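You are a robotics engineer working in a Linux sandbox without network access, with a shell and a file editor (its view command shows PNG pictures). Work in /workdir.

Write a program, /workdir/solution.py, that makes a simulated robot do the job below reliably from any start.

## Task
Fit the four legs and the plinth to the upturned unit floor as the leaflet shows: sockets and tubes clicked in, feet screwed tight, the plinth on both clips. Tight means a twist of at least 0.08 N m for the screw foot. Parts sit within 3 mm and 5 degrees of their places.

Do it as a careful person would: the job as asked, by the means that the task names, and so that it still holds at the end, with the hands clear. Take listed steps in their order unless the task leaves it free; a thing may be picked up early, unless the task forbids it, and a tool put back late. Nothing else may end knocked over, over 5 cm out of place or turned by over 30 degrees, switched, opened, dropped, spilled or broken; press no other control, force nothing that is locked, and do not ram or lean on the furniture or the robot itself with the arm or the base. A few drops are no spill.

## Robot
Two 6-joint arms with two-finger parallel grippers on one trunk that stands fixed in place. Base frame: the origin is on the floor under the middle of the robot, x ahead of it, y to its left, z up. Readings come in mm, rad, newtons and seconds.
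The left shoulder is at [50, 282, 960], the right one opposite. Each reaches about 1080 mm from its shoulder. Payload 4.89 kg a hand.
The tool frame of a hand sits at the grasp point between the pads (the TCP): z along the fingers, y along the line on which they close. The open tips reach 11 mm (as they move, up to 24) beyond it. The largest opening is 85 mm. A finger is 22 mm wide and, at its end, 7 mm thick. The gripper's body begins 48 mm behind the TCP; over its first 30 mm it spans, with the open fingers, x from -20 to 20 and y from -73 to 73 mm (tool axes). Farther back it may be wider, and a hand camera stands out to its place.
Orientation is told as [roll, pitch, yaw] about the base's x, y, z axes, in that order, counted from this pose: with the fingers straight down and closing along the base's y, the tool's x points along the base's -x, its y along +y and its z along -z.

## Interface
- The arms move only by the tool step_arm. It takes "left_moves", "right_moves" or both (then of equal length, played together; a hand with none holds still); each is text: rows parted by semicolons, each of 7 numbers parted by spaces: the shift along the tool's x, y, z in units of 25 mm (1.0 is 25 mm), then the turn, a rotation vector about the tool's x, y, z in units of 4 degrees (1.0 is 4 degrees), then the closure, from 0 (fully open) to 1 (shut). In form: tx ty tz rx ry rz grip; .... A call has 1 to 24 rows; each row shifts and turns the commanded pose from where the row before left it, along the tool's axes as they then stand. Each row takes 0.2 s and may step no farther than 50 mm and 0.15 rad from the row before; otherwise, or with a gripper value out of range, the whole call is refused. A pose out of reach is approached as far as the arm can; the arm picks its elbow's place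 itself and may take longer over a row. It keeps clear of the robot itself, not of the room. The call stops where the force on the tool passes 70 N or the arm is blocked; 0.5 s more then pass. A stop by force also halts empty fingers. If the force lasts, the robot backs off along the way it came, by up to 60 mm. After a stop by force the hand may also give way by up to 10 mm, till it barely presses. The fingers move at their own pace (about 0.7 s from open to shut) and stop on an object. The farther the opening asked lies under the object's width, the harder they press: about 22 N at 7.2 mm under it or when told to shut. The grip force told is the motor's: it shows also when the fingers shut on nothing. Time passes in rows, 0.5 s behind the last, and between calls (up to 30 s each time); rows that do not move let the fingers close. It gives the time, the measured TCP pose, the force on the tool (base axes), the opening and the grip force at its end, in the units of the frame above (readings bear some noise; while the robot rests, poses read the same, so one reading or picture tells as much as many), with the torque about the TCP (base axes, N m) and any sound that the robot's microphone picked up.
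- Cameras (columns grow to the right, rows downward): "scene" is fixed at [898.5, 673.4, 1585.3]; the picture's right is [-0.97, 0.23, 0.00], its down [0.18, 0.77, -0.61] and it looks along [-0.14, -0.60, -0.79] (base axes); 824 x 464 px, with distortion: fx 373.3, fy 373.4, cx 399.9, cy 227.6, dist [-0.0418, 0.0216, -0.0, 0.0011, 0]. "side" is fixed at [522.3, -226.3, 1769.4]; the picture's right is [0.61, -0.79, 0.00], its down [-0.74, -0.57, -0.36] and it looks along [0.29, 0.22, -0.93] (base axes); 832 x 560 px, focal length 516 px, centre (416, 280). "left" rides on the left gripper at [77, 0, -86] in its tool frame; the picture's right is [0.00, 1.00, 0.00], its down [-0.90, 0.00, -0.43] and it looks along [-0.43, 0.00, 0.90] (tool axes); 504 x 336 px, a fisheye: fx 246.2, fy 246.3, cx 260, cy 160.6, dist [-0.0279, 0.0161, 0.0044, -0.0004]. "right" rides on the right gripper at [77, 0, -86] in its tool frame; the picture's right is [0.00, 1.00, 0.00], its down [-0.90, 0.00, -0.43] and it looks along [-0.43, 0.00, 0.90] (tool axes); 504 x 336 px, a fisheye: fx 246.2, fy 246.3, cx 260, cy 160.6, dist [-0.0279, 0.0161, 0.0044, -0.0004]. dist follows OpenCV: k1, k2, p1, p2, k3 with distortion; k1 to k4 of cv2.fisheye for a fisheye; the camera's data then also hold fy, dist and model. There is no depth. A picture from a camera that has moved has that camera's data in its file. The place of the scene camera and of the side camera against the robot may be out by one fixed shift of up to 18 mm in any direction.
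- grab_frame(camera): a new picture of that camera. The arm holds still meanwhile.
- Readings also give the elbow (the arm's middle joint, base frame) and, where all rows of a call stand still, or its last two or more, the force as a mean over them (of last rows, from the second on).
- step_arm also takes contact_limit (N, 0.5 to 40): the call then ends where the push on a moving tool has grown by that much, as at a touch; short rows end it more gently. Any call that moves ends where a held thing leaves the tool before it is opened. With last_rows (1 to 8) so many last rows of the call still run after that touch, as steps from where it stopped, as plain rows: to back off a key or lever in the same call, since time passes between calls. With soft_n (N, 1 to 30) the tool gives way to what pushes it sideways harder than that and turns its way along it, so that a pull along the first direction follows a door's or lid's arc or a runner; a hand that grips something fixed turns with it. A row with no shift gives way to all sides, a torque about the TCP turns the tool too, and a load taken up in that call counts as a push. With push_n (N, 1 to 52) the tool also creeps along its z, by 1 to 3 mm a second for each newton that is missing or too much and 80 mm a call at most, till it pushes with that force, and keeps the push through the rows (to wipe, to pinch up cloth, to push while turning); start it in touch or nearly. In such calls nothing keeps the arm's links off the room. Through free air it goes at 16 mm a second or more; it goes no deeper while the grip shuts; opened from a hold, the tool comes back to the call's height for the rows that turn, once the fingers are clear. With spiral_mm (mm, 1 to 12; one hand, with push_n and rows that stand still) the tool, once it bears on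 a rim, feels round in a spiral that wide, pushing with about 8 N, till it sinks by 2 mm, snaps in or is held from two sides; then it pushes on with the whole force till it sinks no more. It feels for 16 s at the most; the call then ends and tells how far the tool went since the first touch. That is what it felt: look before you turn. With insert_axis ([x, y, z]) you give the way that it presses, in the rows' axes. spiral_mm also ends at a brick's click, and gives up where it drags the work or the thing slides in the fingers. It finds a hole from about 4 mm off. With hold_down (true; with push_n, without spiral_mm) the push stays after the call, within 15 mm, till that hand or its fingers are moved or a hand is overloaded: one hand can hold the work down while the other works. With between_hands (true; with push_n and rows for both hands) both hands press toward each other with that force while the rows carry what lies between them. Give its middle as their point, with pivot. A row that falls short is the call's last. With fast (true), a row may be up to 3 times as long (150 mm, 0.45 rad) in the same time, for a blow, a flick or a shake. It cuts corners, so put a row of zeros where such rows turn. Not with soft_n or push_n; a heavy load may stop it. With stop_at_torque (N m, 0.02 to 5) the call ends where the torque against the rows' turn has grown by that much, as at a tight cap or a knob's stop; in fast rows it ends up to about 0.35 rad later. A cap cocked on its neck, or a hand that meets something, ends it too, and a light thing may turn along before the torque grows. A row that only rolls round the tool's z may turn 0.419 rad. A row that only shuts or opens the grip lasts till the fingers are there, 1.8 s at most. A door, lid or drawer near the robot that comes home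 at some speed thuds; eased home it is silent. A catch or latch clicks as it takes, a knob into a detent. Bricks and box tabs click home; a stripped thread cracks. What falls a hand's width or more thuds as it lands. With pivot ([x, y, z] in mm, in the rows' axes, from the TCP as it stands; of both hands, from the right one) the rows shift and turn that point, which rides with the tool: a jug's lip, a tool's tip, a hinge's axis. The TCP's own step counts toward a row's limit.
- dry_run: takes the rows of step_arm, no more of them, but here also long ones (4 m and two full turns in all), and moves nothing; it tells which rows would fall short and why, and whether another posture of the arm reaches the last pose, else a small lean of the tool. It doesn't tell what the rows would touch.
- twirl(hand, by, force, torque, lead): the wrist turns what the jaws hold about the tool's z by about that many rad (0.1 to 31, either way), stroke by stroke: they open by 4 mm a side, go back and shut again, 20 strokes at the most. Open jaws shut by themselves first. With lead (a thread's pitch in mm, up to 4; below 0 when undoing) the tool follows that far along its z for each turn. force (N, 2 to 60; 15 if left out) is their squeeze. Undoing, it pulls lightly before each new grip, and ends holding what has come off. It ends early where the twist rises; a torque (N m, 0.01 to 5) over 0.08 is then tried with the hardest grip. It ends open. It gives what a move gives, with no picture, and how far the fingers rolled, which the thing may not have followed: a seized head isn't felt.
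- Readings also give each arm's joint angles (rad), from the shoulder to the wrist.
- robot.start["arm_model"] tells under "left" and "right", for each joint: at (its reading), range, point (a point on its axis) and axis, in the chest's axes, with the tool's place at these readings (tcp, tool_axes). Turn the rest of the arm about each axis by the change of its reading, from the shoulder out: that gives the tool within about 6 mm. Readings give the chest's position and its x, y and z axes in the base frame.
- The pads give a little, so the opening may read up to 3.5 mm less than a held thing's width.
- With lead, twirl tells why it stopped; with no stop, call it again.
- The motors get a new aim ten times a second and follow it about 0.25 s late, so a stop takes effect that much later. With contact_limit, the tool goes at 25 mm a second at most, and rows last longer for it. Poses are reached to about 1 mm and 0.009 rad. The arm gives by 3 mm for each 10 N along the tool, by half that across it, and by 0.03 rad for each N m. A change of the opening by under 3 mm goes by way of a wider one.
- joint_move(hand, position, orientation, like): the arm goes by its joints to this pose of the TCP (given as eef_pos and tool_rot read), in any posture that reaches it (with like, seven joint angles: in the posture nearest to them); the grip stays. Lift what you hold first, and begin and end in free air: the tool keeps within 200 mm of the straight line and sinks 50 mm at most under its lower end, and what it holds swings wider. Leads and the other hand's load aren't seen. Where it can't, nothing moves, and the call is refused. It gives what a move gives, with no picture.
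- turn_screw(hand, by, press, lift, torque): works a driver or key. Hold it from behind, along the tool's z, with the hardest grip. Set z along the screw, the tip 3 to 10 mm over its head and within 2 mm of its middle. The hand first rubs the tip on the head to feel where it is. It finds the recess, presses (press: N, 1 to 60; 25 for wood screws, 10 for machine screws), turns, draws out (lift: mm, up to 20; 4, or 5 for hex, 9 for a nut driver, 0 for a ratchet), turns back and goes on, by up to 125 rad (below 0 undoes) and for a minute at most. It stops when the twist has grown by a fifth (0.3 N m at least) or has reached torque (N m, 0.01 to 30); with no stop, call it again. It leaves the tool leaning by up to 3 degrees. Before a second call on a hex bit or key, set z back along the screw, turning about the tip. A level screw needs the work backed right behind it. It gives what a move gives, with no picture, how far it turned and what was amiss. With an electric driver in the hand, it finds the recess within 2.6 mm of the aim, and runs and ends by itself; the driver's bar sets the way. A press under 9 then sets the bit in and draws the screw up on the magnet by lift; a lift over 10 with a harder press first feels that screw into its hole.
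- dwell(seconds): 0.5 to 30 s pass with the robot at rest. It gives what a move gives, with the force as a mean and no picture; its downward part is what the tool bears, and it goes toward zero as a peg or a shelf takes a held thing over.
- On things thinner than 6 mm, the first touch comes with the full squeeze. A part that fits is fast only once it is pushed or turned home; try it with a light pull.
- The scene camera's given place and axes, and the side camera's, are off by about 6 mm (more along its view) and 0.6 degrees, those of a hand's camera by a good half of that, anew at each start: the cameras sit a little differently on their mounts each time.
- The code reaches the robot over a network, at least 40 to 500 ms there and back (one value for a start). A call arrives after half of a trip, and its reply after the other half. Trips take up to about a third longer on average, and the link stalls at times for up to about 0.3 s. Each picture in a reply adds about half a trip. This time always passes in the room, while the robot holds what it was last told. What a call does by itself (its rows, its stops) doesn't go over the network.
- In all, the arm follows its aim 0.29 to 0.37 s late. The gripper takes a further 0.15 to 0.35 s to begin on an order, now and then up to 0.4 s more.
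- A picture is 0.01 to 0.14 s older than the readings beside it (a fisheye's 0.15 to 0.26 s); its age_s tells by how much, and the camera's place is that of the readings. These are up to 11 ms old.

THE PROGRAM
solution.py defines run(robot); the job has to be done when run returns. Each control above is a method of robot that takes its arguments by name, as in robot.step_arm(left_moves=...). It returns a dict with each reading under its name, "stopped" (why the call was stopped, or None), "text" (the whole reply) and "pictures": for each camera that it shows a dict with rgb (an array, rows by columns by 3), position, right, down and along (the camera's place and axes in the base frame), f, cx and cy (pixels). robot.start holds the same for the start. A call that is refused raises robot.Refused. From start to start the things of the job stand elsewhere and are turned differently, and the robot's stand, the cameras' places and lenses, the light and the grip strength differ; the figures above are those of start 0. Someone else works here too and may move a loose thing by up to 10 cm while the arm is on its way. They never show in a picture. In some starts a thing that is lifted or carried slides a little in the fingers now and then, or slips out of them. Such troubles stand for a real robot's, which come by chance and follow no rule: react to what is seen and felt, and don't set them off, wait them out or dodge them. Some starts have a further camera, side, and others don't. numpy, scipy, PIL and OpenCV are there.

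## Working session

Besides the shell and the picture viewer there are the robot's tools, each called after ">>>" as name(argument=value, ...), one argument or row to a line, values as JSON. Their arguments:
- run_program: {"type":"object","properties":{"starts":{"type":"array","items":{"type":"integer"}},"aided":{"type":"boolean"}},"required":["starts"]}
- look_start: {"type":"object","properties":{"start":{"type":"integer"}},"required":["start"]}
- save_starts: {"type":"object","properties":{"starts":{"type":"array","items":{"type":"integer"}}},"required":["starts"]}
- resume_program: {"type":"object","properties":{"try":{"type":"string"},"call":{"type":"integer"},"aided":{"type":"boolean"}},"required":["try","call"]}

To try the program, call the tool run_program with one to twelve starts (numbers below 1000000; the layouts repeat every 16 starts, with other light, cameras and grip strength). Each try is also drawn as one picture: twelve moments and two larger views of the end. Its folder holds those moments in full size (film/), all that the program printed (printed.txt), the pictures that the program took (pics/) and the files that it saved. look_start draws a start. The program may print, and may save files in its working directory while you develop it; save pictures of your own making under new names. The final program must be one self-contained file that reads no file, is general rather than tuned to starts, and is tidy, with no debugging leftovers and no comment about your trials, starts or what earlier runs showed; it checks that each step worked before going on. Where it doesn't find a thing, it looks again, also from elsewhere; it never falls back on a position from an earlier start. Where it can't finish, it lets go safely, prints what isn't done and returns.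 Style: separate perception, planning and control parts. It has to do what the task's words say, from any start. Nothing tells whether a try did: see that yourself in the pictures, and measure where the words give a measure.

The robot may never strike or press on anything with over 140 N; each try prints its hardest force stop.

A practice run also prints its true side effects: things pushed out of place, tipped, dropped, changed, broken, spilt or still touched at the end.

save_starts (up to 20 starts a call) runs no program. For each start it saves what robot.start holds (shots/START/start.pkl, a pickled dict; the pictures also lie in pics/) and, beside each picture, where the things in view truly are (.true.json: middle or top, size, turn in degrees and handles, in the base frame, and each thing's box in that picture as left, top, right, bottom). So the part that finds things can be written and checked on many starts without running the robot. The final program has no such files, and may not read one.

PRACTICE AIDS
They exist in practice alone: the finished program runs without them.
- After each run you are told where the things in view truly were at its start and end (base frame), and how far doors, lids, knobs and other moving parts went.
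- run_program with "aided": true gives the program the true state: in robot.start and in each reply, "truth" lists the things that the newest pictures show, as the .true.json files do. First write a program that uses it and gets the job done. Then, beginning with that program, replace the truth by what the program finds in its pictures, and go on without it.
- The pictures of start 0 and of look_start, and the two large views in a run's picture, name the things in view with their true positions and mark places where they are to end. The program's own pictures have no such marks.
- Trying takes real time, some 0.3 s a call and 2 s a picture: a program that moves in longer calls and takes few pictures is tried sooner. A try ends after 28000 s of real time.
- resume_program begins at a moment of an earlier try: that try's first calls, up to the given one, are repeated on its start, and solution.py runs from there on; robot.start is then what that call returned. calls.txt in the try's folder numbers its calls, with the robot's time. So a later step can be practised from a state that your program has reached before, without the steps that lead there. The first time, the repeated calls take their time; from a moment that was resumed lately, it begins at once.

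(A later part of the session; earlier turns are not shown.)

```bash
cd /workdir; ls; ls dev dev/src runs; wc -l dev/src/*.py; cat dev/src/00_head.py dev/src/10_things.py
```

```text
dev
pics
runs
shots
solution.py
start0
sum.py
dev:
base0.py
cam.py
collect.py
e1.py
e2.py
e3.py
e4.py
e5.py
e5s.py
e6.py
e6lib.py
e7.py
lib.py
mont.py
pr.sh
pxstat.py
src
sub.py
t0.py
t1.py
t2.py
t3.py

dev/src:
00_head.py
10_things.py
20_arm.py
30_see.py
50_control.py

runs:
002_start1
004_start1
005_start1
006_start1
007_start0
007_start14
007_start2
007_start9
008_start1
008_start12
008_start5
008_start9
009_start1
010_start0
010_start1
010_start10
010_start13
010_start14
010_start2
010_start3
010_start4
010_start6
010_start7
010_start8
010_start9
   86 dev/src/00_head.py
  182 dev/src/10_things.py
  100 dev/src/20_arm.py
  537 dev/src/30_see.py
   81 dev/src/50_control.py
  986 total
"""Fit four legs and a plinth to an upturned unit floor with a two-armed robot.

The file has five parts: the things of the job, the arms, perception, planning and control.
Lengths are in mm, angles in rad, forces in N. A pose is a 4 x 4 matrix in the base frame.
"""
import itertools
from dataclasses import dataclass, field
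from functools import cache, cached_property

import cv2
import numpy as np
from scipy import ndimage
from scipy.spatial import ConvexHull, cKDTree
from scipy.spatial.transform import Rotation

DEG = np.pi / 180
X, Y, Z = np.eye(3)


class Failure(Exception):
    """A step did not work out; the message says which."""


def frame(axes=np.eye(3), origin=(0, 0, 0)):
    """Pose, or stack of poses, from rotation matrices and positions."""
    axes, origin = np.asarray(axes, float), np.asarray(origin, float)
    pose = np.zeros(np.broadcast_shapes(axes.shape[:-2], origin.shape[:-1]) + (4, 4))
    pose[..., :3, :3], pose[..., :3, 3], pose[..., 3, 3] = axes, origin, 1
    return pose


def shift(*offset):
    return frame(origin=np.stack(np.broadcast_arrays(*offset), -1))


def turn(axis, angle):
    vector = np.asarray(angle, float)[..., None] * axis
    return frame(Rotation.from_rotvec(vector.reshape(-1, 3)).as_matrix().reshape(vector.shape + (3,)))


def inverse(pose):
    return np.linalg.inv(pose)


def carry(pose, points):
    """Points (n x 3) of a frame, or of a stack of frames, told in the parent frame."""
    return points @ np.swapaxes(pose[..., :3, :3], -1, -2) + pose[..., None, :3, 3]


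def length(vectors):
    return np.sqrt(np.einsum("...i,...i", vectors, vectors))


def unit(vectors):
    return vectors / (length(vectors)[..., None] + 1e-12)


def wrap(angle):
    return (angle + np.pi) % (2 * np.pi) - np.pi


def heading(pose):
    """How far a level pose is turned about the vertical."""
    return np.arctan2(pose[..., 1, 0], pose[..., 0, 0])


def slant(pose):
    """Angle between a pose's z axis and the vertical."""
    return np.arccos(np.clip(pose[..., 2, 2], -1, 1))


def apart(first, second):
    return float(np.linalg.norm(first[:3, 3] - second[:3, 3]))


def rotation_between(first, second):
    """Rotation vector from one pose to another, in the axes of the first."""
    return Rotation.from_matrix(first[:3, :3].T @ second[:3, :3]).as_rotvec()


def ramp(value, zero, one):
    return np.clip((value - zero) / (one - zero), 0, 1)


def lattice(*axes):
    return np.stack(np.meshgrid(*axes, indexing="ij"), -1)


# ======================================================================================
# The things of the job
# ======================================================================================

@dataclass(frozen=True)
class Round:
    """A cylinder about the z axis, hollow if it has a bore."""
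    low: float
    high: float
    radius: float
    bore: float = 0.0

    def distance(self, points):
        radial = np.hypot(points[..., 0], points[..., 1])
        side = np.maximum(radial - self.radius, self.bore - radial if self.bore else -np.inf)
        end = np.maximum(self.low - points[..., 2], points[..., 2] - self.high)
        return np.hypot(np.maximum(side, 0), np.maximum(end, 0)) + np.minimum(np.maximum(side, end), 0)

    def entry(self, eye, rays):
        """Where eye + t * ray first meets the solid; infinite for a miss."""
        ends = np.array([[self.low - eye[2]], [self.high - eye[2]]]) / (rays[:, 2] + 1e-9)
        square = rays[:, 0] ** 2 + rays[:, 1] ** 2 + 1e-9
        middle = -(rays[:, :2] @ eye[:2]) / square
        miss = eye[:2] @ eye[:2] - middle ** 2 * square
        half = np.sqrt(np.maximum(self.radius ** 2 - miss, 0) / square)
        first, last = np.maximum(ends.min(0), middle - half), np.minimum(ends.max(0), middle + half)
        through = miss + square * ((ends - middle) ** 2).max(0) < self.bore ** 2
        return np.where((first < last) & (last > 0) & ~through, first, np.inf)

    def edges(self, eye, step):
        """Points and tangents of every line that can be part of the outline."""
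        lines = [circle(radius, level, step) for radius in (self.radius, self.bore) if radius
                 for level in (self.low, self.high)]
        reach = np.hypot(eye[0], eye[1])
        if reach > self.radius:
            for side in (-1, 1):
                angle = np.arctan2(eye[1], eye[0]) + side * np.arccos(self.radius / reach)
                foot = self.radius * np.array([np.cos(angle), np.sin(angle), 0])
                lines.append(segment(foot + self.low * Z, foot + self.high * Z, step))
        return lines


@dataclass(frozen=True)
class Box:
    low: tuple
    high: tuple

    def distance(self, points):
        beyond = np.maximum(self.low - points, points - self.high)
        return np.linalg.norm(np.maximum(beyond, 0), axis=-1) + np.minimum(beyond.max(-1), 0)

    def entry(self, eye, rays):
        ends = (np.array([self.low, self.high]) - eye)[:, None] / (rays + 1e-9)
        first, last = ends.min(0).max(-1), ends.max(0).min(-1)
        return np.where((first < last) & (last > 0), first, np.inf)

    def edges(self, eye, step):
        return [box_edges(self, step)]


@cache
def box_edges(box, step):
    corners = np.array(list(itertools.product(*zip(box.low, box.high))), float)
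    lines = [segment(a, b, step) for a, b in itertools.combinations(corners, 2) if np.sum(a != b) == 1]
    return tuple(np.vstack(column) for column in zip(*lines))


@cache
def circle(radius, level, step):
    angle = np.linspace(0, 2 * np.pi, max(12, int(2 * np.pi * radius / step)), endpoint=False)
    cos, sin = np.cos(angle), np.sin(angle)
    return np.stack([radius * cos, radius * sin, level + 0 * cos], -1), np.stack([-sin, cos, 0 * cos], -1)


def segment(start, end, step):
    count = max(1, int(np.linalg.norm(end - start) / step))
    share = (np.arange(count)[:, None] + 0.5) / count
    return start + share * (end - start), np.tile(unit(end - start), (count, 1))


@dataclass(frozen=True, eq=False)
class Shape:
    """A kind of thing. Its z axis points up once it is fitted, and tone names its colour."""
    name: str
    tone: str
    solids: tuple
    holes: tuple = ()

    def distance(self, points):
        return np.min([solid.distance(points) for solid in self.solids], axis=0)

    def entry(self, eye, rays):
        return np.min([solid.entry(eye, rays) for solid in self.solids], axis=0)

    @cached_property
    def rim(self):
        """Points along all edges."""
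        return np.vstack([points for solid in self.solids for points, _ in solid.edges(np.zeros(3), 5)])

    @cached_property
    def middle(self):
        return np.array([0, 0, (self.rim[:, 2].min() + self.rim[:, 2].max()) / 2])

    @cached_property
    def size(self):
        return float(np.linalg.norm(self.rim - self.middle, axis=1).max())


HOLE_RADIUS = 7.5
PANEL_THICKNESS = 19.5          # with the mat under it
LABEL_MIDDLE, LABEL_AREA = 81.0, 110 * 40.0
PLINTH_OUT = 117.5              # from the panel's middle to the plinth's, toward the label
POCKET_LEVEL = 36.0

SOCKET = Shape("socket", "dark", (Round(0, 12, 7), Round(12, 16, 29), Round(16, 42, 23)))
TUBE = Shape("tube", "dark", (Round(0, 104, 18.5), Round(104, 125, 15)))
FOOT = Shape("foot", "dark", (Round(0, 36, 21), Round(36, 42, 28)))
CLIP = Shape("clip", "orange", (Round(0, 14, 23, 19), Box((-6, 22, 0), (6, 32, 7)),
                                Box((-11, 31, 0), (11, 37, 21)), Box((-7, 31, 21), (7, 37, 30))))
PANEL = Shape("panel", "white", (Box((-150, -135, -18), (150, 135, 0)),),
              holes=((-95, 72), (95, 72), (-95, -72), (95, -72)))
PLINTH = Shape("plinth", "green", (Box((-150, -8, 0), (150, 8, 140)),))
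HOLDER = Shape("holder", "white", (Box((-75, -75, -18), (75, 75, 0)),),
               holes=((-45, 45), (45, 45), (-45, -45), (45, -45)))

STOCK = {SOCKET: 4, TUBE: 4, CLIP: 2, FOOT: 4}
SEAT_LEVEL = {SOCKET: -12.0, TUBE: 5.0, CLIP: 30.0, FOOT: 109.0}     # over the panel's top
FRONT_LEGS = (0, 1)             # the holes on the label's side


@dataclass(eq=False)
class Thing:
    shape: Shape
    pose: np.ndarray
    views: list = field(default_factory=list)       # pictures that show it where it now is
    merit: float = 1.0                              # how well it suits them

    @property
    def middle(self):
        return carry(self.pose, self.shape.middle[None])[0]

    @property
    def top(self):
        return carry(self.pose, self.shape.rim)[:, 2].max()

    def distance(self, points):
        return self.shape.distance((points - self.pose[:3, 3]) @ self.pose[:3, :3])

    def entry(self, eye, rays):
        return self.shape.entry((eye - self.pose[:3, 3]) @ self.pose[:3, :3], rays @ self.pose[:3, :3])


class World:
    """What is known of the bench: the panel, what is fitted to it and what lies around."""

    def __init__(self, panel):
        self.panel = panel
        self.first_place = panel.pose.copy()
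        self.table = panel.pose[2, 3] - PANEL_THICKNESS
        self.loose = []             # parts still to be fitted
        self.fitted = {}            # (shape, leg) -> pose in the panel's frame
        self.plinth = None
        self.holder = None
        self.boards = []
        self.table_outline = None

    def over_table(self, points):
        """How far inside the table's outline points lie."""
        return -(points[..., :2] @ self.table_outline[:, :2].T + self.table_outline[:, 2]).max(-1)

    def seat(self, shape, leg):
        """Where a part belongs, in the panel's frame."""
        return shift(*PANEL.holes[leg], SEAT_LEVEL[shape])

    def mounted(self):
        return [Thing(shape, self.panel.pose @ pose) for (shape, _), pose in self.fitted.items()]

    def things(self, without=()):
        everything = [self.panel, self.holder, self.plinth] + self.boards + self.loose + self.mounted()
        return [thing for thing in everything if thing is not None and thing not in without]
```

```bash
cd /workdir; cat dev/src/20_arm.py dev/src/50_control.py dev/collect.py dev/lib.py dev/sub.py dev/t2.py
```

```text
# ======================================================================================
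# The arms
# ======================================================================================

FULL_OPENING = 85.0
TOOL_DOWN = frame(np.diag([-1.0, 1.0, -1.0]))
CAMERA_ON_TOOL = frame(np.array([[0, -0.903, -0.4296], [1, 0, 0], [0, -0.4296, 0.903]]), (77, 0, -86))


def tool_pose(position, yaw=0.0, lean=0.0):
    """Fingers down, leaned about their closing line by lean and turned about the vertical by yaw."""
    return frame(origin=position) @ turn(Z, yaw) @ turn(Y, -np.asarray(lean)) @ TOOL_DOWN


def finger_tip(opening):
    """How far the finger tips reach beyond the TCP."""
    return np.sqrt(57.0 ** 2 - (opening / 2 - 6) ** 2) - 33


def hand_spheres(opening, closes_to=None):
    """The gripper as rows of (x, y, z, radius) in the tool frame, with the tips' way as it closes."""
    half, tip = opening / 2, finger_tip(opening)
    longest = finger_tip(opening if closes_to is None else closes_to)
    elbow = 54 + 11 * opening / FULL_OPENING
    finger = [(x, half + 3.5, z, 3.5) for x in (-8.3, 0, 8.3) for z in (longest - 2.8, tip - 11, tip - 21, tip - 31)]
    finger += [(x, y, z, 10) for x in (-8, 8) for y, z in
               ((half + 11, tip - 44), (half + 21, tip - 53), ((half + 21 + elbow) / 2, -55), (elbow, -70),
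                (elbow, -85), (0, -58), (18, -58), (36, -58))]
    finger += [(0, 30, -82, 22), (82, 8, -102, 21)]
    body = [(0, 0, -82, 22), (52, 0, -115, 18), (-42, 0, -102, 20), (0, 0, -125, 42), (0, 0, -160, 42),
            (0, 0, -200, 42)]
    return np.array(finger + [(x, -y, z, radius) for x, y, z, radius in finger if y] + body, float)


class Arm:
    """Kinematics of one arm.

    A posture is (azimuth, out, up, pitch, splay, roll): the direction of the arm's plane, the
    place of the first wrist joint in that plane, and the three wrist angles.
    """
    UPPER, FORE, OFFSET, WRIST, TOOL = 425.0, 392.0, 134.0, 100.0, 242.0
    REACH, ROLL = 814.0, 3.0

    def __init__(self, name, start):
        self.name, self.side = name, 1 if name == "left" else -1
        joint = np.array(start["arm_model"][name]["point"][0])
        self.base = start["chest position"] + joint @ np.array(start["chest axes"])

    def posture(self, pose):
        along = pose[..., :3, 2]
        wrist = pose[..., :3, 3] - self.TOOL * along - self.base
        radius = np.maximum(np.hypot(wrist[..., 0], wrist[..., 1]), self.OFFSET + 1)
        azimuth = np.arctan2(wrist[..., 1], wrist[..., 0]) + self.side * np.arcsin(self.OFFSET / radius)
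        ahead = along[..., 0] * np.cos(azimuth) + along[..., 1] * np.sin(azimuth)
        aside = along[..., 1] * np.cos(azimuth) - along[..., 0] * np.sin(azimuth)
        pitch, splay = np.arctan2(ahead, -along[..., 2]), np.arcsin(np.clip(aside, -1, 1))
        rest = inverse(self._wrist_axes(azimuth, pitch, splay)) @ pose
        out = np.sqrt(radius ** 2 - self.OFFSET ** 2) - self.WRIST * np.cos(pitch)
        up = wrist[..., 2] - self.WRIST * np.sin(pitch)
        return np.stack([azimuth, out, up, pitch, splay, heading(rest)], -1)

    @staticmethod
    def _wrist_axes(azimuth, pitch, splay):
        return turn(Z, azimuth) @ turn(Y, -pitch) @ turn(X, splay) @ TOOL_DOWN

    def pose(self, posture):
        azimuth, out, up, pitch, splay, roll = np.moveaxis(posture, -1, 0)
        wrist = shift(out + self.WRIST * np.cos(pitch), -self.side * self.OFFSET, up + self.WRIST * np.sin(pitch))
        centre = self.base + (turn(Z, azimuth) @ wrist)[..., :3, 3]
        return frame(origin=centre) @ self._wrist_axes(azimuth, pitch, splay) @ turn(Z, roll) @ shift(0, 0, self.TOOL)

    def slack(self, pose):
        """Reach to spare at these poses; below zero where the arm cannot take them."""
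        _, out, up, pitch, splay, roll = np.moveaxis(self.posture(pose), -1, 0)
        allowed = (abs(roll) < self.ROLL) & (abs(splay) < 62 * DEG) & (pitch > -55 * DEG) & (pitch < 75 * DEG)
        return np.where(allowed & (out > 150), self.REACH - np.hypot(out, up), -1000.0)

    def pulled_in(self, pose, slack=4.0):
        """The same pose, drawn toward the shoulder as far as it takes to reach it."""
        posture = self.posture(pose)
        longest = np.sqrt(np.maximum((self.REACH - slack) ** 2 - posture[..., 2] ** 2, 0))
        posture[..., 1] = np.minimum(posture[..., 1], longest)
        return self.pose(posture)

    def spheres(self, poses, hand):
        """Centres (n x m x 3) and radii (m) of spheres round the hand, the wrist and the forearm."""
        azimuth, out, up, pitch, _, _ = self.posture(poses).T
        span = np.minimum(np.hypot(out, up), self.UPPER + self.FORE - 0.1)
        rise = np.arctan2(up, out) + np.arccos((self.UPPER ** 2 + span ** 2 - self.FORE ** 2) / (2 * self.UPPER * span))
        joint = np.stack([out, 0 * out, up], -1)
        elbow = self.UPPER * np.stack([np.cos(rise), 0 * rise, np.sin(rise)], -1)
        inward, link = -self.side * Y, np.stack([np.cos(pitch), 0 * pitch, np.sin(pitch)], -1)
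        centres = [joint + share * (elbow - joint) for share in np.arange(0, 0.9, 0.1)]
        centres += [joint + across * inward for across in (-15, 45, 90)]
        centres += [joint + self.OFFSET * inward + reach * link for reach in (-20, 15, 55, 100)]
        links = self.base + np.stack(centres, 1) @ np.swapaxes(turn(Z, azimuth)[:, :3, :3], 1, 2)
        radii = np.concatenate([hand[:, 3], np.full(len(centres), 47.0)])
        return np.concatenate([carry(poses, hand[:, :3]), links], 1), radii


# ======================================================================================
# Control
# ======================================================================================

ROW_SHIFT, ROW_TURN, ROW_ROLL = 45.0, 0.14, 0.40
ROWS_PER_CALL = 24


def line(start, end, step=ROW_SHIFT, angle=ROW_TURN):
    """Poses along the straight way from start (left out) to end, one for each row."""
    vector = rotation_between(start, end)
    count = int(max(1, np.ceil(apart(start, end) / step), np.ceil(np.linalg.norm(vector) / angle)))
    shares = np.arange(1, count + 1)[:, None] / count
    axes = start[:3, :3] @ Rotation.from_rotvec(shares * vector).as_matrix()
    return list(frame(axes, start[:3, 3] + shares * (end[:3, 3] - start[:3, 3])))


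class Link:
    """The robot, its latest readings and what it has heard since the last motion began."""

    def __init__(self, robot):
        self.robot, self.reading, self.heard = robot, robot.start, ""

    def play(self, paths, rest=0, **options):
        """Takes each hand along its poses, a row for each; returns why it stopped, or None."""
        count = max(map(len, paths.values())) + rest
        rows = {hand.name + "_moves": hand.rows(path, count) for hand, path in paths.items()}
        self.heard = ""
        for first in range(0, count, ROWS_PER_CALL):
            moves = {name: "; ".join(texts[first:first + ROWS_PER_CALL]) for name, texts in rows.items()}
            self.reading = self.robot.step_arm(**moves, **options)
            self.heard += str(self.reading.get("heard") or "")
            if self.reading["stopped"]:
                break
        return self.reading["stopped"]


class Hand(Arm):
    """One arm with its gripper and its camera."""

    def __init__(self, name, link):
        super().__init__(name, link.reading)
        self.link, self.camera, self.closure = link, Camera(), 0.0

    def read(self, name):
        return np.array(self.link.reading[f"{self.name}_{name}"], float)

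    @property
    def place(self):
        return frame(Rotation.from_euler("xyz", self.read("tool_rot")).as_matrix(), self.read("eef_pos")) @ TOOL_DOWN

    @property
    def opening(self):
        return float(self.read("width"))

    def rows(self, path, count):
        poses = [self.place] + list(path)
        poses += poses[-1:] * (count + 1 - len(poses))
        steps = [(*(inverse(a) @ b)[:3, 3] / 25, *rotation_between(a, b) / (4 * DEG), self.closure)
                 for a, b in zip(poses, poses[1:])]
        return [" ".join(f"{number:.4f}" for number in step) for step in steps]

    def follow(self, path, rest=0, **options):
        return self.link.play({self: path}, rest, **options)

    def move(self, pose, step=ROW_SHIFT, rest=0, **options):
        return self.follow(line(self.place, pose, step), rest, **options)

    def set_opening(self, opening):
        """Sets what the fingers are told in all rows from now on."""
        self.closure = float(np.clip(1 - opening / FULL_OPENING, 0, 1))

    def grip(self, opening):
        self.set_opening(opening)
        self.follow([], rest=1)

    def look(self):
        picture = self.link.robot.grab_frame(camera=self.name)["pictures"][self.name]
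        return View(picture, self.camera, self.opening)
import pickle
SURVEY = ((330, 300, 0, 0), (560, 180, 0, 0), (730, 430, 0, 0), (870, 220, 0, 14), (860, 400, -90, 0), (600, 200, -90, 0), (400, 500, -60, 0))
def run(robot):
    link=Link(robot); hands=[Hand(n,link) for n in ('left','right')]; log=[]
    def look(h):
        p=robot.grab_frame(camera=h.name)['pictures'][h.name]; log.append((h.name,p,h.opening)); return View(p,h.camera,h.opening)
    link.play({h:line(h.place,tool_pose([*h.place[:2,3],1090])) for h in hands})
    views=[]
    for x,y,yaw,lean in SURVEY:
        link.play({h:line(h.place,tool_pose([x,y*h.side,1090],yaw*h.side*DEG,lean*DEG)) for h in hands},rest=3)
        views+=[look(h) for h in hands]
    panel=find_panel(views)
    for h in hands:
        for yaw,lean,az in ((-160,20,20),(-70,32,-30),(60,15,-10)):
            R=turn(Z,az*h.side*DEG)@tool_pose([0,0,0],0,lean*DEG)@turn(Z,-(yaw-az)*h.side*DEG)
            c=R@CAMERA_ON_TOOL; d=c[:3,2]-0.2*c[:3,1]
            p=panel.pose[:3,3]-d*(1060+c[2,3]-panel.pose[2,3])/-d[2]-c[:3,3]
            T=h.pulled_in(frame(R[:3,:3],p),15)
            a,b=h.posture(h.place),h.posture(T)
            path=[]; cur=h.place
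            for q in h.pose(np.linspace(a,b,6))[1:]: path+=line(cur,q); cur=q
            h.follow(path,rest=3); views.append(look(h))
            if apart(h.place,T)>3: print('short',h.name,yaw,apart(h.place,T))
        h.move(tool_pose([450,520*h.side,1090]))
    T=robot.grab_frame(camera='side')['truth']+[None]+robot.start['truth']
    pickle.dump((log,T,{k:v for k,v in robot.start.items() if k!='pictures'}),open('survey.pkl','wb'))
import glob,pickle,sys,time,warnings
warnings.simplefilter('ignore')
exec(compile(''.join(open(f).read() for f in sorted(glob.glob('/workdir/dev/src/*.py'))),'src','exec'))
open('/tmp/src.py','w').write(''.join(open(f).read() for f in sorted(glob.glob('/workdir/dev/src/*.py'))))
np.set_printoptions(precision=1,suppress=True,linewidth=170)
def old_survey(d):
    cams={'L':Camera(),'R':Camera()}
    views=[View(pickle.load(open(f'{d}/{h}{k}.pkl','rb'))[0],cams[h],85) for k in range(9) for h in 'LR']
    T=pickle.load(open(f'{d}/truth.pkl','rb')); return views,T
def draw(view,things,scale=2,crop=None,tone=None,others=(),span=3):
    im=view.rgb[...,::-1] if tone is None else np.repeat((np.clip(view.tone(tone),0,1)*255).astype(np.uint8)[...,None],3,2)
    im=(255*(im/255.)**.75).astype(np.uint8); im[view.free==0]=im[view.free==0]//2+np.array([60,0,0],np.uint8)
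    im=cv2.resize(im,None,fx=scale,fy=scale,interpolation=cv2.INTER_CUBIC)
    for t in things:
        e=find_edges(view,t,[o for o in list(things)+list(others) if o is not t],span,edge_tone(t.shape,span))
        for u,o in zip(view.project(e.points),e.offset):
            cv2.circle(im,tuple(np.round((u+.5)*scale-.5).astype(int)),1,(0,255,0) if abs(o)<.8 else (0,0,255),-1)
    if crop is not None: im=im[max(0,int(crop[1]*scale)):int(crop[3]*scale),max(0,int(crop[0]*scale)):int(crop[2]*scale)]
    return im
def tile(ims,cols,out='/workdir/pics/m.png'):
    h=max(i.shape[0] for i in ims)+4;w=max(i.shape[1] for i in ims)+4
    W=np.zeros(((len(ims)+cols-1)//cols*h,cols*w,3),np.uint8)
    for k,i in enumerate(ims): W[k//cols*h:k//cols*h+i.shape[0],k%cols*w:k%cols*w+i.shape[1]]=i if i.ndim==3 else i[...,None]
    cv2.imwrite(out,W)
STARTS=[0,1,2,3,4,6,7,8,9,10,13,14]
def survey_data(s):
    log,T,st=pickle.load(open(f'/workdir/runs/010_start{s}/survey.pkl','rb'))
    cams={'left':Camera(),'right':Camera()}
    seen={}
    for t in T:
        if t: seen[(t['name'],tuple(t['centre']))]=t
    return [View(p,cams[h],w) for h,p,w in log],list(seen.values()),st
def calibrated(s):
    views,T,st=survey_data(s); p=find_panel(views[:14]); balance_white(views,p); a=calibrate(views,p); return views,T,st,p,a
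def compare(parts,T):
    out=[]; left=list(parts)
    for t in T:
        n=[k for k in ('socket','tube','foot','clip') if k in t['name']]
        if not n: continue
        def c(p): return carry(p.pose,np.array([[0,7,15.]]))[0] if p.shape is CLIP else p.middle
        p=min(left,key=lambda p:np.linalg.norm(c(p)-t['centre']),default=None)
        if p is None or np.linalg.norm(c(p)-t['centre'])>25: out.append(f"MISS {n[0]} {t['centre']} T{t['tilt']}"); continue
        left.remove(p); e=c(p)-t['centre']; dt=slant(p.pose)/DEG-t['tilt']; dy=wrap(heading(p.pose)-t['yaw']*DEG)/DEG if p.shape is CLIP and t['tilt']<5 else 0
        if p.shape.name!=n[0] or np.linalg.norm(e)>2.5 or abs(dt)>4 or abs(dy)>4 or p.merit<.6: out.append(f"{n[0]}{'' if p.shape.name==n[0] else '->'+p.shape.name} {[int(x) for x in t['centre']]} T{t['tilt']} e{e.round(1)} dt{dt:.0f} dy{dy:.0f} m{p.merit:.2f}")
    return out+[f'EXTRA {p.shape.name} {p.middle.round()} T{slant(p.pose)/DEG:.0f} m{p.merit:.2f}' for p in left]
def sub(f,*pairs):
    f='/workdir/dev/src/'+f; s=open(f).read()
    for a,b in zip(pairs[::2],pairs[1::2]):
        assert a in s,(f,a)
        s=s.replace(a,b)
    open(f,'w').write(s)
def between(f,a,b,new):
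    f='/workdir/dev/src/'+f; s=open(f).read(); i=s.index(a); j=s.index(b,i+1) if b else len(s)
    open(f,'w').write(s[:i]+new+s[j:])
exec(open('/workdir/dev/lib.py').read())
for s in [int(a) for a in sys.argv[1:]] or STARTS:
    views,T,st,p,a=calibrated(s); w=World(p); w.table_outline=find_table(views,w.table); t0=time.time()
    w.plinth=find_plinth(views,w.table); t=[t for t in T if 'plinth' in t['name'] and 'clip' not in t['name']][0]
    w.boards=find_boards(views,w); t1=time.time()
    w.loose+=find_parts((SOCKET,TUBE,FOOT),views,w,BENCH); w.loose+=find_parts((CLIP,),views,w,BENCH); t2=time.time()
    w.holder=find_holder(views,w)
    print(s,'plinth',w.plinth and (carry(w.plinth.pose,np.array([[0,-4,70.]]))[0]-t['centre'],round(float(heading(w.plinth.pose)/DEG),1)),'holder',w.holder and (w.holder.pose[:2,3],round(float(heading(w.holder.pose)/DEG))),len(w.boards),f'{t1-t0:.0f} {t2-t1:.0f} {time.time()-t2:.0f}s')
    for l in compare(w.loose,T): print('    ',l)
```

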